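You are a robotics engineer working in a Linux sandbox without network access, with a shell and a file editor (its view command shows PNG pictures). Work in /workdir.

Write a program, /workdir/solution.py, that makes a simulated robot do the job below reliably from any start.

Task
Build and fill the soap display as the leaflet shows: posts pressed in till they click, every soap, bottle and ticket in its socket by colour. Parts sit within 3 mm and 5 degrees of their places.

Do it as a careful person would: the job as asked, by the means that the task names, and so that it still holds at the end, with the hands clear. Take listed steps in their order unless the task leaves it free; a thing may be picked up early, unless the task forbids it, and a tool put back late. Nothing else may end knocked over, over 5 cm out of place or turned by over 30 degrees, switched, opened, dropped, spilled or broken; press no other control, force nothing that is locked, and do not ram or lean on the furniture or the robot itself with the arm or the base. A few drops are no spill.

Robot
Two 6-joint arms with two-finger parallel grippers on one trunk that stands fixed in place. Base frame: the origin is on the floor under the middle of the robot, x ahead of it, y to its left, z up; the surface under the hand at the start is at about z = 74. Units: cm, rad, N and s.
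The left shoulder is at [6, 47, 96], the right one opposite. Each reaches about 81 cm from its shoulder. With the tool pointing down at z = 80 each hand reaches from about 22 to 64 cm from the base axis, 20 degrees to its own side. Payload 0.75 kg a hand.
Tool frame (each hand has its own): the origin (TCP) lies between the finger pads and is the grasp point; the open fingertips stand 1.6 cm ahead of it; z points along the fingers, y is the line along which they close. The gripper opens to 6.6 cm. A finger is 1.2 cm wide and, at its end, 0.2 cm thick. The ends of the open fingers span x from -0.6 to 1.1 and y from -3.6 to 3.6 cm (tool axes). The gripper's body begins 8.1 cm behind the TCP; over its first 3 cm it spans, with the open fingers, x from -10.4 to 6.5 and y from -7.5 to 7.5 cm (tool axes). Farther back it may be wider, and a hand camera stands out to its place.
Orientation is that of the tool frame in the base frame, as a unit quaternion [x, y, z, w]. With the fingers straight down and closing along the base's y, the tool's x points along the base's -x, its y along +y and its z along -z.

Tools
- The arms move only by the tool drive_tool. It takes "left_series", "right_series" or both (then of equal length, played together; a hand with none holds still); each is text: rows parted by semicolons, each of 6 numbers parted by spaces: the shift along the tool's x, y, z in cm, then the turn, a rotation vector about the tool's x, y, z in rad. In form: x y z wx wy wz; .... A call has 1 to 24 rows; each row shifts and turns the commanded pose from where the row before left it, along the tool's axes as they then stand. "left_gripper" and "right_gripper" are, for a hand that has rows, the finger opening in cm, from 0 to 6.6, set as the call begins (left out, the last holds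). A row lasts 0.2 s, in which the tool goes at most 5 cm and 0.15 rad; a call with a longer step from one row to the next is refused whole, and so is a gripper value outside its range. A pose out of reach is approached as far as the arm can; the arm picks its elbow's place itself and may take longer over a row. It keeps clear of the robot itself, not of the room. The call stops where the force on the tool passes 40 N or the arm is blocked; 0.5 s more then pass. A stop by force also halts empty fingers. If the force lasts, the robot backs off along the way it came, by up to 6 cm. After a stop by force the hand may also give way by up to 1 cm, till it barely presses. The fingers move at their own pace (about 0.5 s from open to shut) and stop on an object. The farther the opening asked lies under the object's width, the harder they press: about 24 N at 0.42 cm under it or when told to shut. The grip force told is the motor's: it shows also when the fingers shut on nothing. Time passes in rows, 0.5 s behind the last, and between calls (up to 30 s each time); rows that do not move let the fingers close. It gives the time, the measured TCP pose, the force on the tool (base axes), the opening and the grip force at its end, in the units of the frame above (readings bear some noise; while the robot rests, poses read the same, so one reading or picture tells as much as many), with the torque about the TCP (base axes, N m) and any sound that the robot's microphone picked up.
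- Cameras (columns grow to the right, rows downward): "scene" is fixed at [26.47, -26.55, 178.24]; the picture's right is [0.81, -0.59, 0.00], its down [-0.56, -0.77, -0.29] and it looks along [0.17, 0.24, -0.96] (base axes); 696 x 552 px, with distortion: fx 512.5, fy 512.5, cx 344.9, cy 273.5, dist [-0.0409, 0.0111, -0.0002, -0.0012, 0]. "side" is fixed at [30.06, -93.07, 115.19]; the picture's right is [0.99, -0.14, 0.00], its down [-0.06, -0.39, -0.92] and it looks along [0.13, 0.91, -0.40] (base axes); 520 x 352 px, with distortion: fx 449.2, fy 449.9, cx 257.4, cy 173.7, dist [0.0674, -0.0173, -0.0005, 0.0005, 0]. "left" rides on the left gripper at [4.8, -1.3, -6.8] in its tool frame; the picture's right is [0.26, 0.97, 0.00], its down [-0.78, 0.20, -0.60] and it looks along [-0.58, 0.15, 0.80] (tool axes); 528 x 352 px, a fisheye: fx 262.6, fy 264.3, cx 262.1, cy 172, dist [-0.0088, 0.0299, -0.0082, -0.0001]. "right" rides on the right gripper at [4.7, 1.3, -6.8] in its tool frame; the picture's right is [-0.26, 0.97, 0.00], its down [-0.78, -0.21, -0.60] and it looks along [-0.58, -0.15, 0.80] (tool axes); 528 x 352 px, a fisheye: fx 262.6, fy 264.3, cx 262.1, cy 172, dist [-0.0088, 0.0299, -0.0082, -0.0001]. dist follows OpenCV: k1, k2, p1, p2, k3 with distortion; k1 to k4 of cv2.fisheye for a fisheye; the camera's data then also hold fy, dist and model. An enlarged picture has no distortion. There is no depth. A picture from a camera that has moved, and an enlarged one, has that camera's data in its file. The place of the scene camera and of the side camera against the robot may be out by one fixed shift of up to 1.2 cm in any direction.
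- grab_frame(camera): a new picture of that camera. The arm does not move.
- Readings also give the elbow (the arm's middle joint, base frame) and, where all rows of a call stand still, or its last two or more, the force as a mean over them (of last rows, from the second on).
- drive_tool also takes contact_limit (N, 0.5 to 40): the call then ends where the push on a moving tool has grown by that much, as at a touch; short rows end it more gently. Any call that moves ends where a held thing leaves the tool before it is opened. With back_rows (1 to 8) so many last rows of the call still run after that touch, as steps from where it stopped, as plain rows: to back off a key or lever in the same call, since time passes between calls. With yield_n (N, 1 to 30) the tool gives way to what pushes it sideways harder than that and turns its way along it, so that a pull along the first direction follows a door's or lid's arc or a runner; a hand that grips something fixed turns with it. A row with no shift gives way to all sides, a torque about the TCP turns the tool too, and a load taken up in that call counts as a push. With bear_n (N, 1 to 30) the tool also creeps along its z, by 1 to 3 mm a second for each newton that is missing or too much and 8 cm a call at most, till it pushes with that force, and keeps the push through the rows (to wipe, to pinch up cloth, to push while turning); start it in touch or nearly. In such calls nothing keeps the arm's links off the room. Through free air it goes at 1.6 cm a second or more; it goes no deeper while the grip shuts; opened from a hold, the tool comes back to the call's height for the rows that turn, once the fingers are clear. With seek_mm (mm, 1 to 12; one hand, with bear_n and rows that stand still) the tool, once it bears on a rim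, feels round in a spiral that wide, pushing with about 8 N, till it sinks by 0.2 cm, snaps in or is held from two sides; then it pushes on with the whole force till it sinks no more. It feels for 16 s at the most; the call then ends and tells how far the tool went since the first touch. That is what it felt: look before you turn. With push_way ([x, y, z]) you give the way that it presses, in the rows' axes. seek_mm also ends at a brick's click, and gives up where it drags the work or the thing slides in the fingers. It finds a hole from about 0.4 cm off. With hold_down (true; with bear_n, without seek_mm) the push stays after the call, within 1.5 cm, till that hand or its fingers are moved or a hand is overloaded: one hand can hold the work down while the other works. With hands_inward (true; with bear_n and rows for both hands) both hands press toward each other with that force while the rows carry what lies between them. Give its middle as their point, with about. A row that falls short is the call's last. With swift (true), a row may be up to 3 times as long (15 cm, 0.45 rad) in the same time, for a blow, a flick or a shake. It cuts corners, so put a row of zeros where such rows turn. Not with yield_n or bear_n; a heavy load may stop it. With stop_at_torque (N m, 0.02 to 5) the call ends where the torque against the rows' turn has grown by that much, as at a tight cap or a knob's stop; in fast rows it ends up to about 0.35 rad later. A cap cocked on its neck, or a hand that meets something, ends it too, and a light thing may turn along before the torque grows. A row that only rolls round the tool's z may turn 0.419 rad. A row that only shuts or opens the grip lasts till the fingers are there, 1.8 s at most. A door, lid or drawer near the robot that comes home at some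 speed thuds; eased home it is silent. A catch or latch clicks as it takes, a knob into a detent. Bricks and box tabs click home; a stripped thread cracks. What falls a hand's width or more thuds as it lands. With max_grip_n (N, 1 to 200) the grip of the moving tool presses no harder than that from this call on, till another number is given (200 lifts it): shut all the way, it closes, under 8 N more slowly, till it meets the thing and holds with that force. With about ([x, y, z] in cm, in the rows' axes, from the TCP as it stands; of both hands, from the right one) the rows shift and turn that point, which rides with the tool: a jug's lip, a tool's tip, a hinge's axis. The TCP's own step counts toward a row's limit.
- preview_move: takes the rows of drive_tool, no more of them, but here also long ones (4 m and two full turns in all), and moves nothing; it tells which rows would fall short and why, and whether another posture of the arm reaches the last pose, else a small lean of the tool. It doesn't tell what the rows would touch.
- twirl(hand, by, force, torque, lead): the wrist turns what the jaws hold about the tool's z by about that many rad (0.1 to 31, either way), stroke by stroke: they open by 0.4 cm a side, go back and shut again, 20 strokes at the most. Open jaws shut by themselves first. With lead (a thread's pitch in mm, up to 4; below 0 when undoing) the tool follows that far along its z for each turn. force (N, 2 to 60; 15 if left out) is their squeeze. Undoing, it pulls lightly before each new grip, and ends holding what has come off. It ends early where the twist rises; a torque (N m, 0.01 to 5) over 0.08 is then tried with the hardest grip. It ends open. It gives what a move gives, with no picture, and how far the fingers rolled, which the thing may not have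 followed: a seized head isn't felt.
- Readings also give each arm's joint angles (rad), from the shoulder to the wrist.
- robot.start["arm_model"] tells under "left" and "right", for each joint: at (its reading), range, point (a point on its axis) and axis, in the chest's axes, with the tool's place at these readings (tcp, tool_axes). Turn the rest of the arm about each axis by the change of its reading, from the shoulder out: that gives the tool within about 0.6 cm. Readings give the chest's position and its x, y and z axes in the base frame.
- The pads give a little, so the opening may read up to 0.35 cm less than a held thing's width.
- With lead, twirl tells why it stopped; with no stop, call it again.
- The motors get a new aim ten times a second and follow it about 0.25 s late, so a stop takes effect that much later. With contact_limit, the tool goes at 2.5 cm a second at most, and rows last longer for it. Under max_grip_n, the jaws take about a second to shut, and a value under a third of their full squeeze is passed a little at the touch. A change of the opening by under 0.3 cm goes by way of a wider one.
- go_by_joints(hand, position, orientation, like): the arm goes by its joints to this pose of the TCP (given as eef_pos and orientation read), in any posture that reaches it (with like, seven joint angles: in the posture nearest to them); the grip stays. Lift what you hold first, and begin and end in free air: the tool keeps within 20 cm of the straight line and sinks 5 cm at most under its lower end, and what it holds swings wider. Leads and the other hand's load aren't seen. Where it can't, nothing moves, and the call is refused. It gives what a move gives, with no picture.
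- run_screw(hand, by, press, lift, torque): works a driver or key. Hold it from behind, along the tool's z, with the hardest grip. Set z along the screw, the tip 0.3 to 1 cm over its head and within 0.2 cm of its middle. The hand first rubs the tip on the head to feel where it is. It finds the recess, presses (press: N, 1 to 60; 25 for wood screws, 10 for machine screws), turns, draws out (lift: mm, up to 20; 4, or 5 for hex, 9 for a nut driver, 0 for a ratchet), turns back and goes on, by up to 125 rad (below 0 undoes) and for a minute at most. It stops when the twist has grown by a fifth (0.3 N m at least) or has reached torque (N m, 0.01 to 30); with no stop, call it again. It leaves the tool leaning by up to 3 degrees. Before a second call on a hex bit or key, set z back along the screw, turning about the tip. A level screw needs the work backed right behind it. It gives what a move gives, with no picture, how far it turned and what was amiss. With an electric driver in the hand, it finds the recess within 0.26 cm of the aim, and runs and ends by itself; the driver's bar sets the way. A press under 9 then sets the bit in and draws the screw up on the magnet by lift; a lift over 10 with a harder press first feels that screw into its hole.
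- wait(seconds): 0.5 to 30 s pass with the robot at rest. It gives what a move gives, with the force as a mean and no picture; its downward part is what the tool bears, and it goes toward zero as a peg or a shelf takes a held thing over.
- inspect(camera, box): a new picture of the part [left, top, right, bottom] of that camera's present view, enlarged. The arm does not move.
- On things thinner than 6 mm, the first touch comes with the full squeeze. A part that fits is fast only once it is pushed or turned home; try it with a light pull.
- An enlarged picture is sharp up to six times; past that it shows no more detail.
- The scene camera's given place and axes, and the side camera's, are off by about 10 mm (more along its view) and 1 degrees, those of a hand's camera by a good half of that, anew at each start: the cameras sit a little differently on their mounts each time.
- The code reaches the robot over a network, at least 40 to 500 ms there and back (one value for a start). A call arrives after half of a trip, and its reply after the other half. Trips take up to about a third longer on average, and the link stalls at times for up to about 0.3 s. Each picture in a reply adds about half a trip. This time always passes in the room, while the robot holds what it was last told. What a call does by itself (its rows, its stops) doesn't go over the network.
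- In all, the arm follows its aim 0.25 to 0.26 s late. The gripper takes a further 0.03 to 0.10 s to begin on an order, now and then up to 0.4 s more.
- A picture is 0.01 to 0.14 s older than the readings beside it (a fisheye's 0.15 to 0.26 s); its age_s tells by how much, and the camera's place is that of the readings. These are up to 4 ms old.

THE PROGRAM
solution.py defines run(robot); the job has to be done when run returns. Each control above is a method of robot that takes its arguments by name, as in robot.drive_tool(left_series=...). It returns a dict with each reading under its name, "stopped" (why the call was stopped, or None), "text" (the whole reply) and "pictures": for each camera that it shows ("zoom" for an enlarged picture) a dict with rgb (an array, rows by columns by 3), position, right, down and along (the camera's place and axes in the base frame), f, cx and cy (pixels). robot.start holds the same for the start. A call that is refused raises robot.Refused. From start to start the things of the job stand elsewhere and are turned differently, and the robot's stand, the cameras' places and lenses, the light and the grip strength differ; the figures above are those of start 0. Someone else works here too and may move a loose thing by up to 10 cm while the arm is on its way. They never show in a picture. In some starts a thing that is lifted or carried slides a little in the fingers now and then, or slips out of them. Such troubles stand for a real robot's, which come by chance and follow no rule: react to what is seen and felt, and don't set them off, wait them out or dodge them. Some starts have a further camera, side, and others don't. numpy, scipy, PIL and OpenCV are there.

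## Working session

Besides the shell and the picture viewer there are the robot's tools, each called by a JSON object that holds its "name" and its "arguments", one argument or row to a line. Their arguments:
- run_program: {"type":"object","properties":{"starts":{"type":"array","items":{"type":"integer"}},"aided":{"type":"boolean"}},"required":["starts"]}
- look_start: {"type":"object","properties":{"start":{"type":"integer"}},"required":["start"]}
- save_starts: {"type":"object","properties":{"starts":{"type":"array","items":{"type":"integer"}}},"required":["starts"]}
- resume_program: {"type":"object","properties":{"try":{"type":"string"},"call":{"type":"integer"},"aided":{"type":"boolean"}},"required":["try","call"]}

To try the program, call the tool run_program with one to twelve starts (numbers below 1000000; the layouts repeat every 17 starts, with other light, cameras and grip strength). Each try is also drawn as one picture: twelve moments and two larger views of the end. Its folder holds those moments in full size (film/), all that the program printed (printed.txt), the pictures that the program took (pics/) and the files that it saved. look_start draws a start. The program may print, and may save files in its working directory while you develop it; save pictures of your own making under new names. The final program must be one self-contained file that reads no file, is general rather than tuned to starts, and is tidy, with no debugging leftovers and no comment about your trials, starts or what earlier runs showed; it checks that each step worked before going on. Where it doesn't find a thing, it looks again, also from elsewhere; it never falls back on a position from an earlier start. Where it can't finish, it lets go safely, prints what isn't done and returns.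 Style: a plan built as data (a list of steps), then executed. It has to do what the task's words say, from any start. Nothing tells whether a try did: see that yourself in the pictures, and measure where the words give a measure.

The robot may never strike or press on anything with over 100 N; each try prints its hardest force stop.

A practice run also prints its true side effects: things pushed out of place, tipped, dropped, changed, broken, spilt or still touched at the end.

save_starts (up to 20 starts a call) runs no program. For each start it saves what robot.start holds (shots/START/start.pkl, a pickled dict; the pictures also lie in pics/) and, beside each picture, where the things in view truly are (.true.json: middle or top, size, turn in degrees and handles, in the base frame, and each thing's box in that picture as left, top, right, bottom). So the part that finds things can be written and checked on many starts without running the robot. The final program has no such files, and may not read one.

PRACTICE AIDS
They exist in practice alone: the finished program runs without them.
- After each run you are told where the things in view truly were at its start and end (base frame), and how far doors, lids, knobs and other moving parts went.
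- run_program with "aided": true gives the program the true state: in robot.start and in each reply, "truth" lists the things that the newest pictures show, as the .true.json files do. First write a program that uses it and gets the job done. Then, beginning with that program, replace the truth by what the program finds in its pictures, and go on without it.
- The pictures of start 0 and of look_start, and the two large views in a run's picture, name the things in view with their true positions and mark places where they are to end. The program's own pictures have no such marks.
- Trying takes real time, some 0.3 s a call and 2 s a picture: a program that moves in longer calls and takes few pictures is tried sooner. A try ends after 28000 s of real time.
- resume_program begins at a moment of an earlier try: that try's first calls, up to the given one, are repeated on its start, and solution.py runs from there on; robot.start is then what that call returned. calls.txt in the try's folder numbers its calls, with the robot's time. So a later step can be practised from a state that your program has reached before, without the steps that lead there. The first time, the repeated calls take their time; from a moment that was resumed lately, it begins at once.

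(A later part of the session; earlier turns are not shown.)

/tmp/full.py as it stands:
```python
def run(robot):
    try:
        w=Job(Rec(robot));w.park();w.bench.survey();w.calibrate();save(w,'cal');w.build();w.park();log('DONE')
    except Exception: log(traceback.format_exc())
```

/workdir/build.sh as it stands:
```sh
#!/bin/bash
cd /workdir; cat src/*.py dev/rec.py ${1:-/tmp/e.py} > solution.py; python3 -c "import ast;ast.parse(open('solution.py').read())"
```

```bash
cd /workdir && cat src/j_work.py src/k_watch.py
```

```text
# ---------------------------------------------------------------- moving about and looking

class Worker:
    def __init__(self, robot):
        self.robot = robot
        self.arms = [Arm(robot, "left"), Arm(robot, "right")]
        self.bench = Bench(robot)
        self.planner = Planner(self.arms, self.bench)

    def other(self, arm):
        return self.arms[arm is self.arms[0]]

    def travel(self, arm, q, margin=2.5):
        """Go to a posture by a free way; the other arm withdraws if it has to."""
        other = self.other(arm)
        for attempt, least in enumerate(margin * np.array([1, 0.6, 0.6, 0.3])):
            crowded = attempt == 2 or Router(arm, stacked(other.boxes()), 3.0).room(q[None]) < 3.0
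            if crowded and not other.held and q is not arm.PARKED:
                self.park(other)
            route = Router(arm, stacked(self.bench.obstacles(but=[arm.held]) + other.boxes()), least).route(arm.q, q)
            if route:
                for stop in route:
                    arm.swing(stop)
                return
            log("no route", arm, least, arm.q, q)
        raise NoWay(f"the {arm} finds no free way")

    def park(self, *arms):
        for arm in arms or sorted(self.arms, key=lambda one: -one.tool()[2, 3]):
            if not arm.parked():
                self.travel(arm, arm.PARKED)

    def lookouts(self, arm, count):
        """Postures from which the hand's camera sees the parts, chosen to tell most about the arm's errors."""
        random, tries = np.random.default_rng(0), 1500
        marks = [thing.middle() for kind in ("base", "base", "shelf", "post", "rack") for thing in self.bench.all(kind)]
        turn = about_z(random.uniform(0, 7, tries))
        R = turn @ about_y(math.pi - random.uniform(0, 1.3, tries)) @ about_z(random.uniform(0, 7, tries)) @ arm.mount[:3, :3]
        eyes = np.array(marks)[random.integers(len(marks), size=tries)] - random.uniform(24, 34, (tries, 1)) * R[..., 2]
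        T = (pose(eyes, R) @ inv(arm.mount))
        q = arm.chain.postures(T[(R[:, 2, 2] < -0.55) & (T[:, 2, 3] > TABLE + 15) & (T[:, 0, 3] > 27)]).reshape(-1, 6)
        q = q[(arm.chain.strain(q) < 2.5) & (q[:, 0] < 1.3)]
        q = q[Router(arm, stacked(self.bench.obstacles()), 6.0).room(q) > 6.0]
        seen = arm.camera(q, np.zeros(18))
        J = np.stack([gap(seen, arm.camera(q, 0.01 * step)) / SIGHTING / 0.01 for step in np.diag(ARM_ERRORS)], -1)
        known, told, chosen = np.eye(18), J.transpose(0, 2, 1) @ J, []
        for _ in range(count):
            chosen.append(np.argmax(np.linalg.slogdet(known + told)[1]))
            known = known + told[chosen[-1]]
        return sorted(q[chosen], key=lambda posture: posture[3])

    def calibrate(self):
        """Picture the parts from many postures; adjust parts and cameras together; fit each arm's errors."""
        bench, shots = self.bench, {}
        marks = [thing for thing in bench.things if thing.kind in ("base", "shelf", "support", "header", "soap", "post")]

        def register(view, covariance):
            prior = view.T
            search(view, covariance, contours([view], marks, bench.things))
            return Fit([view], marks, {view: covariance}, bench.things, {view: prior}).support(view)

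        def fit_arms():
            for arm_ in self.arms:
                own = [(q_, view.T) for view, (by, q_) in shots.items() if by is arm_ and view in good]
                if len(own) < 4:
                    raise Trouble(f"the camera of the {arm_} does not make out the parts")
                arm_.calibrate(*map(np.array, zip(*own)))

        for arm in self.arms:
            for q in self.lookouts(arm, 9):
                self.travel(arm, q, 5.0)
                arm.grip(6.6)
                view = arm.view()
                shots[view] = arm, arm.q
            self.park(arm)
            arm.lens.grey = np.median([view.grey for view, (by, _) in shots.items() if by is arm], axis=0)
        for shift, turn in ((1.5, 0.05), (0.4, 0.015)):
            good = []
            for view, (arm, q) in shots.items():
                view.T = arm.chain.forward(q) @ arm.mount
                share, count = register(view, spread(shift, turn))
                if share > 0.5 and count > 80:
                    good.append(view)
            fit_arms()
        before = bench.top.T
        free = {view: spread(1, 0.03) for view in [*good, bench.top]}
        free.update({thing: on_its_level(thing, 0.2, 0.03) for thing in marks})
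        fit = Fit([*good, bench.top], marks, free, bench.things, reaches=(5, 3))
        log("bundle", [round(float(fit.support(v)[0]), 2) for v in good], gap(before, bench.top.T))
        fit_arms()
        log("cal", np.round([norm(gap(arm.chain.forward(q) @ arm.mount, view.T)[:3]) for view, (arm, q) in shots.items()], 2))
        bench.scene.whole.T = bench.top.T @ inv(before) @ bench.scene.whole.T


# ---------------------------------------------------------------- watching the work

Sighting = namedtuple("Sighting", "T seat share")  # where a part and its seat are; how much of its contour was found

# the ways in which a part can come to rest
RESTS = {"soap": [UPRIGHT, ON_FACE, ON_SIDE], "bottle": [UPRIGHT, ON_FACE], "ticket": [UPRIGHT, ON_FACE],
         "support": [ON_SIDE, ON_FACE], "post": [ON_FACE, ON_SIDE], "shelf": [UPRIGHT, ON_FACE, UPTURNED],
         "header": [UPRIGHT, ON_FACE]}


def sits(sighting, step, slack=1.0):
    """Whether a part was seen in its seat; only the header is not centred by its sockets."""
    off = gap(np.eye(4), inv(sighting.seat) @ sighting.T)
    along = 0.14 if step.kind == "header" else 0.4
    return bool(np.all(np.abs(off[:5]) < slack * np.array([along, 0.4, 0.33, 0.1, 0.1])))


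class Watcher(Worker):
    def look(self, arm, marks, screens, keep_off, liking):
        """Bring a hand's camera to a free place from which it sees some points; `liking` rates its lines of sight."""
        random, tries, target = self.planner.random, 8000, marks.mean(0)
        R = (about_z(random.uniform(0, 7, tries)) @ about_y(math.pi - random.uniform(0.2, 1.55, tries))
             @ about_z(random.uniform(0, 7, tries)))
        T = pose(target - random.uniform(22, 58, (tries, 1)) * R[..., 2], R) @ inv(arm.mount)
        q = arm.chain.postures(T[T[:, 2, 3] > TABLE + 12]).reshape(-1, 6)
        q = np.vstack([arm.q, q[arm.chain.strain(q) < 2.5][:2000]])
        q = q[Router(arm, stacked(self.bench.obstacles() + keep_off), 5.0).room(q) > 5.0][:500]
        cameras, way = arm.chain.forward(q) @ arm.mount, np.linalg.norm((q - arm.q) * Router.SWEEP, axis=1)
        eyes, sights = cameras[:, :3, 3], unit(target - cameras[:, :3, 3])
        hidden = blocked(np.repeat(eyes, len(marks), 0), np.tile(marks, (len(q), 1)), screens).reshape(-1, len(marks)).mean(1)
        merit = (liking(sights) - 2 * hidden - np.linalg.norm(target - eyes, axis=1) / 70 - way / 1000 - 0.2 * (way > 0)
                 - 9 * (np.sum(sights * cameras[:, :3, 2], 1) < 0.98))
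        for best in np.argsort(-merit)[:3]:
            with contextlib.suppress(NoWay):
                if way[best] > 0:
                    self.travel(arm, q[best], 4.0)
                    log("  look", arm, len(q), "hidden", hidden[best], "dist", norm(target - eyes[best]), sights[best].round(1))
                break
        if arm.opening < 6.3:
            arm.grip(6.6)

    def watch(self, arm, thing, T, postures):
        """Bring an arm's camera to see a part's lower end at T, across the view of the other hand in its first posture."""
        other, random = self.other(arm), self.planner.random
        edges = thing.shape.edges[:, :3]
        marks = apply(T, random.choice(edges[edges[:, 2] < 2.5], 30)) + random.uniform(1.3, 2.6, (30, 1)) * EZ
        tool = other.chain.forward(postures[0])
        its_sight = unit(marks.mean(0) - (tool @ other.mount)[:3, 3])
        self.look(arm, marks, self.bench.standing(but=[thing]) + other.boxes(postures[0]),
                  [b for q in (other.q, *postures) for b in other.boxes(q)] + thing.boxes(T),
                  lambda sights: 0.3 * np.abs(sights @ tool[:3, 1]) - (sights @ its_sight) ** 2 - (sights[:, 2] + 0.55) ** 2)

    def views_of(self, thing, near=None):
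        """Pictures of a thing by the hand that is near it, by hands that look at it, and from above if the arms allow."""
        scene, views = self.bench.scene, []
        points = np.vstack([thing.corners(), thing.T[:3, 3] + CORNERS * (5, 5, 2)])
        for arm in sorted(self.arms, key=lambda one: one is not near):
            camera = arm.tool() @ arm.mount
            if arm is near or unit(thing.T[:3, 3] - camera[:3, 3]) @ camera[:3, 2] > 0.9:
                views.append(arm.view(None if arm is near else points))
                views[-1].hidden_by += self.other(arm).boxes()
        screens = [b for arm in self.arms for b in arm.boxes()]
        if np.mean(blocked(scene.whole.T[:3, 3], thing.corners(), screens)) < 0.5:
            for view in filter(None, [scene.close_up(points)]):
                view.hidden_by = screens
                views.append(view)
        return views

    def examine(self, thing):
        """Pictures of a resting thing by both hands, each from where it sees best."""
        for arm in self.arms:
            self.watch(arm, thing, thing.T, [self.other(arm).q])
        return self.views_of(thing)

    def likeliest(self, views, thing, guesses):
        """Move a thing to the first of some guesses (pose, covariance) unless a later one fits clearly better."""
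        fits = []
        for thing.T, covariance in guesses:
            share = self.bench.locate(views, thing, covariance, PAR["caution"])
            fits.append((share - PAR["lead"] * bool(fits), thing.T))
        best = int(np.argmax([merit for merit, _ in fits]))
        thing.T = fits[best][1]
        return best

    def measure(self, views, thing, guesses, step):
        """Locate a part, and the seat that a step has for it, as seen from the first view's camera."""
        bench, eye = self.bench, views[0]
        display = [part for part in bench.display() if part is not thing]
        owners = [part for part in bench.seated if part.kind == step.into]
        free = {view: spread(PAR["vs"], PAR["vt"]) for view in views}
        free.update({part: spread([0.07, 0.07, 0.02], 0.04 / part.shape.blocks[0][1].max(), part.T) for part in display})
        free[bench.base] = on_its_level(bench.base, 0.3, 0.02)
        priors, carriers = {body: body.T for body in free}, {thing: eye, **dict.fromkeys(display[1:], bench.base)}
        search(bench.base, free[bench.base], contours(views, display, bench.things))
        bench.follow_base()
        for view in views:
            search(view, free[view], contours([view], display, bench.things), PAR["vcaution"])
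        best = self.likeliest(views, thing, [(eye.T @ inv(priors[eye]) @ T, covariance) for T, covariance in guesses])
        priors[thing], free[thing] = guesses[best]
        fit = Fit(views, [thing, *display], free, bench.things, priors, carriers)
        snap(fit, views, "m")
        log("  measure", [np.round(fit.support(thing, v), 2) for v in views], "guess", best, "ties", [fit.support(v)[1] - fit.support(thing, v)[1] for v in views],
            gap(priors[bench.base], bench.base.T)[[0, 1, 5]], "sd", np.sqrt(np.diag(fit.doubt(thing)))[:3].round(2))
        seat = bench.base.T @ pose(step.seat)
        if owners:
            rims = [np.r_[bench.seated[part][:2, 3] if len(owners) > 1 else step.seat[:2], step.seat[2] + step.depth] for part in owners]
            nominal = apply(bench.base.T, rims)
            seen = np.array([apply(part.T @ inv(bench.seated[part]), rim) for part, rim in zip(owners, rims)])
            turn = wrap(heading(seen[-1] - seen[0]) - heading(nominal[-1] - nominal[0]))
            log("  owners", (seen - nominal).round(2).tolist(), [np.round(fit.support(p), 2) for p in owners])
            seat = nudged(seat, np.r_[(seen - nominal).mean(0), 0, 0, turn])
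        back = priors[eye] @ inv(eye.T)
        sighting = Sighting(back @ thing.T, back @ seat, fit.best_share(thing))
        bench.follow_base()
        for view in views:
            view.T = priors[view]
        return sighting

    def check_seated(self, views, thing, step):
        """Whether pictures show a part in its seat."""
        sighting = self.measure(views, thing, [(thing.T, spread(0.15, 0.02, thing.T)), (thing.T, spread(0.7, 0.1, thing.T))], step)
        log("  verify", thing, gap(np.eye(4), inv(sighting.seat) @ sighting.T).round(2), sighting.share)
        return sighting.share > 0.45 and sits(sighting, step, 1.5)

    def sight(self, arm, thing):
        """Place a resting thing more exactly, by a picture of the hand's camera."""
        before = thing.T
        share = self.bench.locate([arm.view()], thing, on_its_level(thing, 0.4, 0.08))
        log("  sight", thing, share, gap(before, thing.T)[[0, 1, 5]])
        if share < 0.4:
            thing.T = before
            raise Trouble(f"the {thing} is no longer where it was")

    def take_stock(self, suspects=()):
        """With the arms out of the way, check where everything is, and find again what has moved."""
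        bench = self.bench
        self.park()
        top = bench.scene.overview()
        bench.locate_display([top], 1.0, 0.1)
        for thing in bench.loose():
            before = thing.T
            share = 0 if thing in suspects else bench.locate([top], thing, on_its_level(thing, 0.3, 0.05))
            if share < 0.55:
                log("  stock: lost", thing, share)
                thing.T = before
                bench.lose(thing)
        for thing, step in bench.done():
            share = bench.locate([top], thing, spread(0.1, 0.01, thing.T))
            bench.follow_base()
            log("  stock: seated", thing, share)
            if thing.kind != "post" and (share < 0.55 or thing in suspects) and not self.check_seated(self.examine(thing), thing, step):
                bench.lose(thing)
        for thing in list(bench.missing):
            if not any(self.find(thing, view) for view in itertools.chain([top], self.other_overviews(thing))):
                print(f"The {thing} is nowhere to be seen.")

    def other_overviews(self, thing):
        """The table as the hands see it: first round a thing's last known place, then on either side."""
        for place in (thing.middle(), (42, 25), (42, -25)):
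            for arm in self.arms:
                other, marks = self.other(arm), (*place[:2], TABLE + 3) + CORNERS * (6, 6, 0)
                self.park(other)
                self.look(arm, marks, self.bench.standing(), other.boxes(), lambda sights: -2 * sights[:, 2])
                yield Overview([arm.view()])

    def find(self, thing, top):
        """Seek a missing part in an overview, and settle how it lies by closer looks."""
        bench, last = self.bench, thing.T
        for guesses in bench.guesses(top, thing):
            thing.T = guesses[0]
            bench.things.append(thing)
            try:
                views, fits = self.examine(thing), []
                for thing.T in guesses:
                    for tilt in (0.01, 0.15):
                        share = bench.locate(views, thing, spread([0.5, 0.5, 3 * tilt], [tilt, tilt, 0.1], pose(thing.middle()), thing.T[:3, 3]))
                        fits.append((share - 0.4 * tilt - 0.01 * norm(gap(last, thing.T)[3:]), thing.T))
            finally:
                bench.things.remove(thing)
            merit, thing.T = max(fits, key=lambda fit: fit[0])
            log("  find", thing, np.round([f[0] for f in fits], 2), thing.middle().round(1), thing.T[:3, 2].round(2))
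            if merit > 0.5:
                bench.missing.remove(thing)
                bench.things.append(thing)
                return True
        thing.T = last
        return False
```

```bash
cd /workdir && cat src/l_handle.py src/m_job.py dev/rec.py dev/full.py
```

```text
# ---------------------------------------------------------------- taking, seating and sliding

HOLDER_DEPTHS = {"header": 1.6, "ticket": 1.0}


def pinched(in_hand, hold):
    """A part's pose in the hand, centred between the fingers and flat against them as in a hold."""
    slip = gap(np.eye(4), pose(-PAD) @ in_hand @ hold @ pose(PAD)) * (1, 0, 1, 0, 1, 0)
    return nudged(pose(PAD), slip) @ pose(-PAD) @ inv(hold)


class Handler(Watcher):
    def reach_for(self, arm, thing, hold, q, width):
        """Bring the fingers round a thing and shut them."""
        self.travel(arm, arm.chain.nearest(stand_off(thing.T @ hold), q))
        arm.move(stand_off(thing.T @ hold, 3), opening=width + SPREAD_TO_TAKE)
        self.sight(arm, thing)
        T = thing.T @ hold
        try:
            arm.glide(line(arm.tool(), stand_off(T, 0), 1.0) + [stand_off(T, 0)] + line(stand_off(T, 0), T, 0.6))
            arm.settle(T, 0.25)
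            if norm(gap(arm.tool(), T)[:3]) > 0.45:
                raise Trouble(f"the fingers do not get round the {thing}")
            arm.grip(0)
            log("  shut", gap(arm.tool(), T)[:3].round(2), arm.opening, width)
            if not max(width - 0.55, 0.1) < arm.opening < width + 0.3:
                raise Trouble(f"the fingers did not close on the {thing} as they should")
        except Trouble:
            self.let_go(arm, thing)
            raise

    def let_go(self, arm, thing):
        """Open the fingers as far as the neighbours allow, and back off."""
        T, obstacles, width = arm.tool(), stacked(self.bench.standing(but=[thing, self.bench.base])), arm.opening + 0.2
        for spread_ in (1.5, 1.1, 0.8, SPREAD_TO_LEAVE):
            local, halves = stacked(finger_boxes(width + spread_))
            if clearance(T @ local, halves, obstacles) > 0.25:
                break
        arm.held = None
        arm.grip(width + spread_)
        arm.glide(line(T, stand_off(T, 0), 0.6) + line(stand_off(T, 0), stand_off(T), 1.0), rest=False)

    def gauge(self, move):
        """Find how the part lies in the hand, and where it is to go."""
        arm, thing = move.arm, move.thing
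        views, was = self.views_of(thing, arm), arm.in_hand
        thing.T, pad = arm.tool() @ pinched(was, move.put.hold), arm.tool() @ pose(PAD)
        guesses = [(shifted(thing.T, -drop * EZ), spread([shift, PAR["y"], shift], [0.015, turn, 0.015], pad, thing.T[:3, 3]))
                   for drop, shift, turn in PAR["guesses"]]
        if move.step:
            sighting = self.measure(views, thing, guesses, move.step)
        else:
            covariance = guesses[self.likeliest(views, thing, guesses)][1]
            share = self.bench.locate(views, thing, covariance)
            sighting = Sighting(thing.T, move.goal, share)
        if sighting.share > 0.3:
            arm.in_hand = inv(arm.tool()) @ sighting.T
        thing.T = arm.tool() @ arm.in_hand
        log("  gauge", sighting.share, "pad", apply(inv(arm.in_hand), PAD).round(2), "turn", gap(was, arm.in_hand)[3:].round(2),
            "off", gap(np.eye(4), inv(sighting.seat) @ thing.T).round(2), arm.opening)
        return sighting

    def hover(self, arm, T, bias):
        """Lower the part to a pose till the readings put it well in line; give the bias that its commands need."""
        for again in range(5):
            arm.glide([nudged(shifted(T, height * EZ), bias) @ inv(arm.in_hand) for height in (0.7, 0.7, 0.35, 0)], rest=False)
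            off = gap(T, arm.held.T)
            log("   hover", off.round(2), arm.force.round(0))
            if norm(off[:2]) + abs(off[5]) * arm.held.shape.blocks[0][1][0] < 0.1 + 0.02 * again:
                break
            bias = np.clip(bias - 0.7 * off, -0.4, 0.4)
        return bias

    def sink(self, arm, seat, depth, bias):
        """Lower the part by short steps till it rests, pushing harder once it is in its socket; give its height."""
        push, off, trace = 0, gap(seat, arm.held.T), []
        for _ in range(int(off[2] / 0.2) + 12):
            aim, before = np.r_[0.5 * off[:2], off[2] - 0.45, 0, 0, 0], off[2]
            arm.glide([nudged(seat, aim + bias) @ inv(arm.in_hand)], rest=False, push=push)
            off = gap(seat, arm.held.T)
            trace.append("%.2f %.2f %.2f %.0f|" % (*off[:3], arm.force[2]))
            inside = off[2] < depth - 0.25
            limit = 16 if inside and depth and arm.held.kind == "post" else 8 if inside and off[2] > 0.25 else 4 * (off[2] > 0.25)
            push += 4 * (before - off[2] < 0.12)
            if push > limit or off[2] < -1.2 or "snap" in arm.sounds:
                break
        log("   sink", *trace, arm.sounds)
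        arm.glide([arm.tool()], rest=False)
        return off[2]

    def place(self, move):
        """Carry the held part over its goal and lower it, trying round about till it is felt and seen to be home."""
        arm, thing, step = move.arm, move.thing, move.step
        depth = step.depth if step else HOLDER_DEPTHS.get(thing.kind, 0)
        seat, bias = move.goal, np.zeros(6)
        arm.move(shifted(arm.tool(), LIFT * EZ), 1.0)
        self.travel(arm, arm.chain.nearest(shifted(seat, (depth + 3) * EZ) @ inv(arm.in_hand), move.put.q))
        if step:
            self.bring_observer(move)
        for attempt in range(16 if step else 4):
            arm.move(shifted(seat, (depth + 1.4) * EZ) @ inv(arm.in_hand), 1.0, rest=False)
            seat = self.gauge(move).seat
            local, halves = stacked(hand_boxes(arm.opening))
            if step and clearance(seat @ inv(arm.in_hand) @ local, halves, stacked(self.bench.obstacles(but=[thing]))) < -0.4:
                raise Trouble(f"the {thing} has shifted too far in the fingers")
            aim = shifted(seat, 0.06 * math.sqrt(max(attempt - 1, 0)) * about_z(2.4 * attempt)[:, 0])
            bias = self.hover(arm, shifted(aim, (depth + 0.3) * EZ), bias) if depth else bias
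            height = self.sink(arm, aim, depth, bias)
            if "snap" in arm.sounds or height < 0.6 and not step:
                return
            if height < 0.4 and thing.kind != "post":
                sighting = self.gauge(move)
                if sighting.share > 0.3 and sits(sighting, step):
                    return
        raise Trouble(f"the {thing} does not go home")

    def put_back(self, move):
        """Return the held part to where it was taken; failing that, lower it till it rests where it is."""
        arm = move.arm
        try:
            self.place(move)
        except Trouble:
            if arm.held:
                self.sink(arm, move.thing.resting(move.thing.T[:3, :3], move.thing.middle()), 0, np.zeros(6))

    def bring_observer(self, move, *postures):
        arm, T = move.arm, move.goal @ move.put.hold
        at_work = [arm.chain.nearest(tool, move.put.q) for tool in (shifted(T, 2.5 * EZ), T, stand_off(T), shifted(T, 7 * EZ))]
        self.watch(self.other(arm), move.thing, move.goal, at_work + list(postures))

    def carry(self, move):
        arm, thing, step = move.arm, move.thing, move.step
        log("=== carry", thing, step and step.seat, arm, move.cost, "pad", apply(move.put.hold, PAD).round(1), "dir", move.put.hold[:3, 2].round(1))
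        if step:
            self.bring_observer(move, move.take.q)
        self.reach_for(arm, thing, move.take.hold, move.take.q, move.width)
        back = move._replace(goal=thing.T @ move.take.hold @ inv(move.put.hold), put=move.take, step=None)
        arm.held, arm.in_hand, arm.held_width = thing, inv(move.put.hold), arm.opening
        try:
            self.place(move)
        except Trouble as trouble:
            log("  while placing:", trouble)
            if "snap" not in arm.sounds:
                if arm.held:
                    self.put_back(back)
                raise
        finally:
            self.let_go(arm, thing)
        if step:
            self.bench.seated[thing] = pose(step.seat)
            self.bench.follow_base()
            if not self.check_seated(self.views_of(thing, arm), thing, step):
                raise Trouble(f"the {thing} does not seem to sit right")
        else:
            thing.T = thing.resting(squared_up(thing.T[:3, :3]), thing.middle(), thing.corners(move.goal)[:, 2].min())
            self.sight(arm, thing)

    def slide(self, stroke):
        """Grip a wall of the base and draw it along a path, leading by as much as the soft arm falls behind."""
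        arm, base, grip = stroke.arm, self.bench.base, stroke.grip
        log("=== slide", arm, apply(grip.T, PAD).round(1), gap(stroke.path[0], stroke.path[-1])[[0, 1, 5]])
        self.park(self.other(arm))
        self.reach_for(arm, base, grip.T, stroke.q, grip.width)
        hold, lead = inv(base.T) @ arm.tool(), np.zeros(3)
        tools = base.T @ inv(stroke.path[0]) @ stroke.path @ hold
        marks = [*range(0, len(tools) - 1, 3), len(tools) - 1, len(tools) - 1]
        try:
            for a, b in zip(marks, marks[1:]):
                arm.glide([shifted(T, lead) for T in line(tools[a], tools[b], 0.9)], rest=False)
                behind = gap(arm.tool() @ pose(PAD), tools[b] @ pose(PAD))
                log("   behind", behind.round(2), arm.force.round(0), arm.opening)
                lead += 0.7 * behind[:3]
                if norm(lead) > 5 or arm.opening < grip.width - 0.8:
                    break
            arm.glide([arm.tool()])
        finally:
            R = about_z(heading((arm.tool() @ inv(hold))[:3, 0]))
            base.T = pose(np.r_[(apply(arm.tool(), PAD) - R @ apply(hold, PAD))[:2], base.T[2, 3]], R)
            self.bench.follow_base()
            self.let_go(arm, base)
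        views, felt = [arm.view(), self.bench.scene.close_up(base.corners())], base.T
        views[1].hidden_by = arm.boxes()
        self.bench.locate_display(views[1:], 1.0, 0.12)
        share = self.bench.locate_display(views, 0.2, 0.025)
        log("  slid: to plan", gap(stroke.path[-1], base.T)[[0, 1, 5]], "to felt", gap(felt, base.T)[[0, 1, 5]], share)
        if share < 0.45:
            raise Trouble("the base is not where the hand left it")


# ---------------------------------------------------------------- the job

MOST_SETBACKS, MOST_ACTIONS, MOST_STROKES = 6, 40, 12  # for each step


class Job(Handler):
    def __init__(self, robot):
        super().__init__(robot)
        self.setbacks, self.actions, self.strokes = Counter(), Counter(), Counter()
        self.arranged_for = None

    def prepare(self):
        for last in (False, False, True):
            try:
                self.park()
                self.bench.survey()
                return self.calibrate()
            except Trouble as trouble:
                if last:
                    raise
                print(f"Looking again, as {trouble}.")

    def undone(self):
        done = [step for _, step in self.bench.done()]
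        return [step for step in PLAN if step not in done]

    def agenda(self):
        """The steps left, without those that lack their part or their socket or have failed too often."""
        undone, agenda = self.undone(), []
        for step in undone:
            spare = len(self.planner.parts_for(step)) - sum(other[:2] == step[:2] for other in agenda)
            if spare > 0 and self.setbacks[step] < MOST_SETBACKS and self.actions[step] < MOST_ACTIONS and \
                    all(other in agenda for other in undone if other.kind == step.into):
                agenda.append(step)
        return agenda

    def next_actions(self, agenda):
        """What to do next toward the first step: its next transfer, or whatever leads up to the base's next stroke."""
        step = agenda[0]
        stage, = [kinds for kinds in STAGES if step.kind in kinds]
        move = self.planner.next_move(step)
        if (stage != self.arranged_for or np.isinf(move.cost)) and self.strokes[step] < MOST_STROKES:
            actions = self.planner.arrangement([other for other in agenda if other.kind in stage])
            strokes = [i for i, action in enumerate(actions) if isinstance(action, Stroke)]
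            self.strokes[step] += bool(strokes)
            self.arranged_for = None if strokes else stage
            if actions:
                return actions[:strokes[0] + 1] if strokes else actions
        if np.isinf(move.cost):
            raise Trouble(f"there is no way to bring the {move.thing} to its seat")
        return [move]

    def advance(self, agenda):
        """Work toward the first step of the agenda; after any trouble, take stock."""
        step, action = agenda[0], None
        try:
            for action in self.next_actions(agenda):
                self.actions[step] += 1
                for arm in self.arms:
                    arm.sounds = ""
                (self.slide if isinstance(action, Stroke) else self.carry)(action)
                if any("thud" in arm.sounds for arm in self.arms):
                    raise Trouble("something was heard to fall")
        except Trouble as trouble:
            print(f"Taking stock, as {trouble}.")
            self.setbacks[step] += 1
            suspects = [action.thing] if isinstance(action, Transfer) else []
            if suspects:
                self.planner.shun(action.thing.kind, action.put.hold)
            elif action:
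                self.planner.shun("base", action.grip.T)
            save(self, "trouble%d" % REC.n)
            self.recover(suspects)
        save(self)

    def recover(self, suspects=()):
        for last in (False, False, True):
            try:
                return self.take_stock(suspects)
            except Trouble as trouble:
                if last:
                    raise
                print(f"Backing off, as {trouble}.")
                self.raise_hands()

    def raise_hands(self):
        for arm in self.arms:
            with contextlib.suppress(Trouble):
                if arm.tool()[2, 3] < TABLE + 30 and not arm.parked():
                    arm.move(shifted(stand_off(arm.tool()), 2 * EZ))

    def build(self):
        """Carry out the plan, then check the whole display and mend what is amiss."""
        if self.bench.missing:
            self.recover()
        for _ in range(4):
            if not self.agenda():
                break
            while self.agenda():
                self.advance(self.agenda())
            self.recover(self.bench.all("header"))

    def withdraw(self):
        for _ in range(3):
            with contextlib.suppress(Trouble):
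                return self.park()
            self.raise_hands()


# ---- development recorder
import pickle, time, builtins, traceback, sys, os
class Rec:
    def __init__(self, robot, n=0):
        global REC
        REC=self
        self._r=robot; self.start=robot.start; self.Refused=robot.Refused; self.truth=None
        self._f=open('calls.pkl','wb'); self.n=n; self.t=0; self._save('start',{},robot.start)
    def _save(self,name,k,r):
        r=dict(r)
        if r.get('pictures'):
            r['pictures']={c:dict(p,rgb=cv2.imencode('.png',p['rgb'],[cv2.IMWRITE_PNG_COMPRESSION,1])[1]) for c,p in r['pictures'].items()}
        pickle.dump((name,k,r),self._f); self._f.flush()
    def __getattr__(self,name):
        fn=getattr(self._r,name)
        def call(**k):
            r=fn(**k); self.n+=1; self.t=r.get('time',self.t); self._save(name,k,r); self.truth=r.get('truth',self.truth)
            if r.get('stopped') or r.get('sound') or r.get('sounds'): log('  !!',name,r.get('stopped'),r.get('sound'),r.get('sounds'))
            return r
        return call
_logf=None;REC=None;_t0=time.time()
def log(*a):
    global _logf
    if _logf is None: _logf=open('log.txt','w')
    with np.printoptions(precision=3,suppress=True,linewidth=250):
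        builtins.print('[%d %.0f]'%((REC.n,REC.t) if REC else (0,0)),*[round(float(x),3) if isinstance(x,float) else x for x in a],file=_logf,flush=True)
class _P(pickle.Pickler):
    def persistent_id(s,o):
        if isinstance(o,Rec): return ('robot',)
        if isinstance(o,Shape): return ('shape',[k for k,v in SHAPES.items() if v is o][0])
        if isinstance(o,type) and globals().get(o.__name__) is o and o.__module__==Rec.__module__: return ('class',o.__name__)
class _U(pickle.Unpickler):
    def persistent_load(s,i):
        if i==('class','FixedCamera'): return SceneCamera
        return REC if i[0]=='robot' else SHAPES[i[1]] if i[0]=='shape' else globals()[i[1]]
def save(w,name=None):
    if not name: w.bench.top=None
    top=getattr(w.bench,'top',None)
    if top: top.maps={}
    with open('state_%s.pkl'%(name or REC.n),'wb') as f: _P(f).dump((REC.n,w.__dict__))
    log('saved',name or '','real %.0f'%(time.time()-_t0),truth_note(w))
def load(cls,robot,path):
    r=Rec(robot) if robot else None
    n,d=_U(open(path,'rb')).load();w=cls.__new__(cls);w.__dict__.update(d)
    if r: r.n=n
    w.planner=Planner(w.arms,w.bench)
    for a in w.arms: a.sounds=''
    if not hasattr(w.arms[0],'lens'):
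        f=open(os.path.dirname(path)+'/calls.pkl','rb');C=[pickle.load(f) for _ in range(n)]
        for a in w.arms:
            V=[View(dict(c[2]['pictures'][a.side],rgb=cv2.imdecode(c[2]['pictures'][a.side]['rgb'],1))) for c in C if c[0]=='grab_frame' and c[1]['camera']==a.side]
            a.lens=V[0];a.lens.grey=np.median([v.grey for v in V],axis=0)
    return w
def show(p,level=150):
    i=(p['rgb'] if isinstance(p,dict) else p)[:,:,::-1].astype(float); return np.ascontiguousarray(np.clip(i*level/np.percentile(i,80),0,255).astype(np.uint8))
def draw(fit,view,scale=1):
    im=cv2.resize(show(view.rgb),None,fx=scale,fy=scale,interpolation=cv2.INTER_CUBIC)
    for c in fit.contours:
        if c.view is view:
            for p,b in zip(view.project(apply(c.thing.T,c.points)),c.belief):
                cv2.circle(im,tuple((((p+.5)*scale-.5)*8).astype(int)),6,(0,255,0) if b>.4 else (0,0,255),-1,cv2.LINE_AA,3)
    return im
def snap(fit,views,name):
    os.makedirs('fit',exist_ok=True)
    for i,v in enumerate(views): cv2.imwrite('fit/%04d_%s_%d.jpg'%(REC.n,name,i),draw(fit,v))
def truth_note(w):
    if not REC.truth: return ''
    B=[t for t in REC.truth if t['name']=='display base']
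    if not B or not w.bench.seated: return ''
    B=pose(np.array(B[0]['centre'])+1.1*EZ,about_z(np.radians(B[0]['yaw'])));x,T=list(w.bench.seated.items())[-1]
    c=(x.corners(T).max(0)+x.corners(T).min(0))/2
    t=min(REC.truth,key=lambda t:norm(apply(inv(B),t['centre'])-c))
    e=apply(inv(B),t['centre'])-c
    return 'TRUTH %s %s tilt %s'%(t['name'],e.round(1),t.get('tilt')) if norm(e)<2 else ''
def resume(robot):
    """load the saved state that fits the robot's present readings"""
    import glob,json
    key=json.load(open('/workdir/dev/resume.json'))
    return load(Job,robot,key)
def print(*a): log('PRINT',*a)
def reload(robot,path):
    w=load(Job,robot,path)
    for k in('setbacks','actions','strokes'): w.__dict__.setdefault(k,Counter())
    w.__dict__.setdefault('arranged_for',None);w.bench.__dict__.setdefault('missing',[])
    return w
def finish(w,fn):
    try: fn()
    except Exception: log(traceback.format_exc())
    try:
        w.withdraw();log('DONE; undone:',[(s.paint,s.kind) for s in w.undone()])
    except Exception: log(traceback.format_exc())
def run(robot):
    w=Job(Rec(robot))
    def go(): w.prepare();save(w,'cal');w.build()
    finish(w,go)
```

```bash
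cd /workdir && ./build.sh dev/full.py && cat dev/vb.py dev/vrun.py dev/ed.py dev/sm dev/st dev/lr dev/tr && ls bench runs | head -120
```

```text
# vision benchmark helpers (exec after lib.py)
NAMES={'support':'shelf support','shelf':'bottle shelf','header':'header board','soap':'%s soap box','ticket':'%s price ticket','bottle':'%s hand wash bottle','base':'display base','post':'post'}
def records(pat='*'):
    for p in sorted(glob.glob(f'/workdir/bench/{pat}.pkl')):
        f=open(p,'rb')
        while True:
            try: yield pickle.load(f)
            except Exception: break
def centre(kind,T):
    c=Thing(kind,None).corners(np.eye(4));return apply(T,(c.max(0)+c.min(0))/2)
def truth_of(r,i):
    kind,paint,T=r['things'][i];name=NAMES[kind].replace('%s',paint or '')
    c=[t for t in r['truth'] if t['name']==name or kind=='post' and 'post' in t['name']];c=[t for t in c if norm(t['centre']-centre(kind,T))<4.5]
    return min(c[::-1],key=lambda t:round(norm(t['centre']-centre(kind,T)))) if c else None
def true_rel(r):
    """true centre in the base's frame, yaw rel. base, tilt"""
    t,b=truth_of(r,r['thing']),truth_of(r,1)
    if not t or not b: return None
    B=pose(np.array(b['centre'])+1.1*EZ,about_z(np.radians(b['yaw'])))
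    pts=[(np.zeros(2),B[:2,3])]
    for i,T in r['seated'].items():
        s=truth_of(r,i)
        if s and i!=r['thing'] and r['things'][i][0] in('support','soap','ticket','shelf'):
            c=centre(r['things'][i][0],T)
            if norm(apply(B,c)-s['centre'])<.35: pts.append((c[:2],np.array(s['centre'][:2])))
    if len(pts)>1:
        a,c=map(np.array,zip(*pts));y0=np.radians(b['yaw'])
        x=least_squares(lambda x:np.r_[(a@about_z(x[2])[:2,:2].T+x[:2]-c).ravel()/.04,(x[2]-y0)/.005],[*B[:2,3],y0]).x
        B=pose([*x[:2],B[2,3]],about_z(x[2]))
    return apply(inv(B),t['centre']),np.radians(t['yaw'])-heading(B[:3,0]),np.radians(t['tilt'])
def error(r,T,seat):
    tr=true_rel(r)
    if tr is None: return None
    kind=r['things'][r['thing']][0];rel=pose(r['step'][2])@inv(seat)@T
    return np.r_[centre(kind,rel)-tr[0],math.acos(min(1,abs(rel[2,2])))-tr[2],0 if kind=='bottle' else wrap(heading(rel[:3,0])-tr[1],math.pi)]
def setup(r,cls=None):
    w=(cls or Job).__new__(cls or Job);b=w.bench=Bench.__new__(Bench)
    b.things=[Thing(*t) for t in r['things']];b.base=b.things[1];b.seated={b.things[i]:T for i,T in r['seated'].items()};b.clutter=[];b.missing=[]
    views=[]
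    for p,T,g,h in r['views']:
        v=View(dict(p,rgb=cv2.imdecode(p['png'],1)),g);v.T=T;v.hidden_by=h;views.append(v)
    return w,views,b.things[r['thing']],Step(*r['step']) if r['step'] else None
def report(rows):
    for key in sorted({k for k,*_ in rows}):
        E=np.abs([e for k,e,*_ in rows if k==key and e is not None]);S=[s for k,e,s,*_ in rows if k==key]
        if len(E): print('%-22s n=%3d'%(key,len(E)),'med',np.median(E,0).round(2),'p90',np.percentile(E,90,0).round(2),'bad',int(np.sum((E[:,:2].max(1)>.2)|(E[:,2]>.25)|(E[:,3]>.05))),'share',np.percentile(S,[10,50]).round(2))
        else: print('%-22s'%key,len(S),'share',np.percentile(S,[10,50]).round(2))
# python3 dev/vrun.py 'dict(...)' kinds [maxk] : rerun gauges on the benchmark
import os;os.environ['OMP_NUM_THREADS']=os.environ['OPENBLAS_NUM_THREADS']='1'
exec(open('/workdir/dev/lib.py').read());exec(open('/workdir/dev/vb.py').read())
from multiprocessing import Pool
def log(*a): pass
class FA:
    def tool(s): return s.T
def regauge(r,arm):
    w,views,thing,step=setup(r);g=r['grasp'];a=[a for a in r['arms'] if a[1]][0]
    if getattr(arm,'g',None)!=g[0]: arm.g=g[0];arm.k=0;arm.hold=min(symmetries(thing.kind)@g[3],key=lambda h:norm(gap(inv(h),a[2])[3:]));arm.in_hand=pinched(inv(g[1])@g[2]@g[3]@inv(arm.hold),arm.hold)
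    arm.T=a[0];arm.opening=a[3];w.views_of=lambda *a:views
    return w.gauge(Transfer(0,arm,thing,None,0,None,Stance(0,arm.hold,None),step))
def one(run):
    rows=[];arm=FA();arm.k=0
    for r in records(run):
        kind=r['things'][r['thing']][0]
        if r['fn']!='measure' or not(KINDS=='all' or kind in KINDS): continue
        if r['caller']=='gauge':
            arm.k+=1
            if getattr(arm,'g',None)==r['grasp'][0] and arm.k>=MAXK: continue
            s=regauge(r,arm)
        elif 'check' in sys.argv:
            w,views,thing,step=setup(r);m=w.measure;box_=[]
            w.measure=lambda *a:box_.append(m(*a)) or box_[0];w.check_seated(views,thing,step);s=box_[0]
        else: continue
        e=error(r,s.T,s.seat);e0=error(r,*r['result'][:2])
        if e is not None: e[3]=wrap(e[3],math.pi);e0[3]=wrap(e0[3],math.pi)
        rows.append((kind+' '+r['caller'][:5],e,s.share,run[-3:],r['n'],e0,r['result'][2]))
    return rows
if __name__=='__main__':
    globals().get('PAR',{}).update(eval(sys.argv[1]));KINDS=sys.argv[2];MAXK=int(sys.argv[3]);t0=time.time()
    with Pool(2) as p: rows=sum(p.map(one,[os.path.basename(f)[:-4] for f in sorted(glob.glob('/workdir/bench/*.pkl')) if '184' not in f],1),[])
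    if 'old' in sys.argv: report([(k,e0,s0) for k,e,s,_,_,e0,s0 in rows]);print()
    print(sys.argv[1],'%.0f s'%(time.time()-t0));report(rows)
    if '-v' in sys.argv:
        for k,e,s,run,n,*_ in rows:
            if e is not None and (np.abs(e[:4])>[.2,.2,.25,.05]).any(): print(run,n,k,e.round(2),round(s,2))
def ed(f,*pairs):
    import glob
    p=glob.glob(f'/workdir/src/{f}*')[0] if '/' not in f else f
    s=open(p).read()
    for a,b in zip(pairs[::2],pairs[1::2]):
        if isinstance(a,tuple):
            i=s.index(a[0]);j=s.index(a[1],i) if a[1] else len(s);s=s[:i]+b+s[j:]
        else:
            assert s.count(a)==1,(s.count(a),a)
            s=s.replace(a,b)
    open(p,'w').write(s)
#!/bin/bash
for d in /workdir/runs/$1_start*; do echo "## $(basename $d) $(grep -o 'real [0-9]*' $d/log.txt | tail -1)"; grep -E "PRINT|Error|DONE|!!" $d/log.txt | sed -E 's/PRINT (Taking stock, as )?(the )?//; s/^\[([0-9]+) [0-9]+\]/\1/' | cut -c1-${2:-110} | awk '{k=$0;sub(/^[0-9]+ /,"",k); if(k==p){printf ",%s",$1}else{printf "\n  %s",$0};p=k}END{print ""}' | sed '/^$/d'; done
#!/usr/bin/env python3
import sys,glob,re
for d in sorted(glob.glob(f'/workdir/runs/{sys.argv[1]}_start*')):
    out=[]
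    for blk in re.split(r'(?=\[\d+ \d+\] === )',open(d+'/log.txt').read())[1:]:
        h=blk.split('\n')[0].split()
        if h[3]=='slide': out.append('>');continue
        n=blk.count(' sink ')
        out.append(('~' if h[6]=='None' else '')+h[5][:2]+str(n)+('@'+h[0][1:] if n>3 else ''))
    print(d[-3:],*out)
#!/bin/bash
# dev/lr run from to [width]
/workdir/dev/lg $1 | awk -v a=$2 -v b=$3 '{n=substr($1,2)+0; if(n>=a&&n<=b)print}' | sed -E 's/^\[([0-9]+) [0-9]+\]/\1/; s/-\. /0 /g; s/-\.\]/0]/g; s/\.\]/]/g; s/,//g' | cut -c1-${4:-200}
#!/usr/bin/env python3
# dev/tr run from to name-substring...: truth changes & calls
import pickle,sys,glob
f=open(glob.glob('/workdir/runs/*'+sys.argv[1])[0]+'/calls.pkl','rb');a,b=map(int,sys.argv[2:4]);last=set()
for n in range(b+1):
    try: name,k,r=pickle.load(f)
    except Exception: break
    if n<a: continue
    if len(sys.argv)==4:
        s='left' if 'left_series' in k or k.get('hand')=='left' else 'right'
        print(n,name[:5],k.get('camera') or (s[0],len(k.get(s+'_series','').split(';')),r[s+'_eef_pos'],r[s+'_ft_force'],r[s+'_gripper_width'],r.get('heard') or '',(r.get('stopped') or '')[:60]))
    else:
        now={(t['name'],*t['centre'],t['yaw'],t['tilt']) for t in r.get('truth') or [] if any(x in t['name'] for x in sys.argv[4:])}
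        if now-last: print(n,*sorted(now-last))
        last|=now
bench:
017_start170.pkl
017_start171.pkl
017_start172.pkl
017_start173.pkl
017_start174.pkl
017_start175.pkl
017_start176.pkl
017_start178.pkl
017_start179.pkl
017_start180.pkl
017_start184.pkl
017_start186.pkl

runs:
002_start1
003_start1
004_start0
004_start11
004_start16
004_start3
004_start6
004_start9
005_start9
006_start0
006_start16
006_start7
007_start0
008_start0
008_start7
009_start0
010_start0
010_start11
010_start7
010_start9
011_start0
011_start16
011_start7
012_start16
013_start16
014_start170
014_start171
014_start172
014_start173
014_start174
014_start177
014_start179
014_start181
014_start182
014_start183
014_start185
014_start186
015_start170
015_start177
015_start179
015_start186
016_start179
017_start170
017_start171
017_start172
017_start173
017_start174
017_start175
017_start176
017_start178
017_start179
017_start180
017_start184
017_start186
018_start170
018_start171
```

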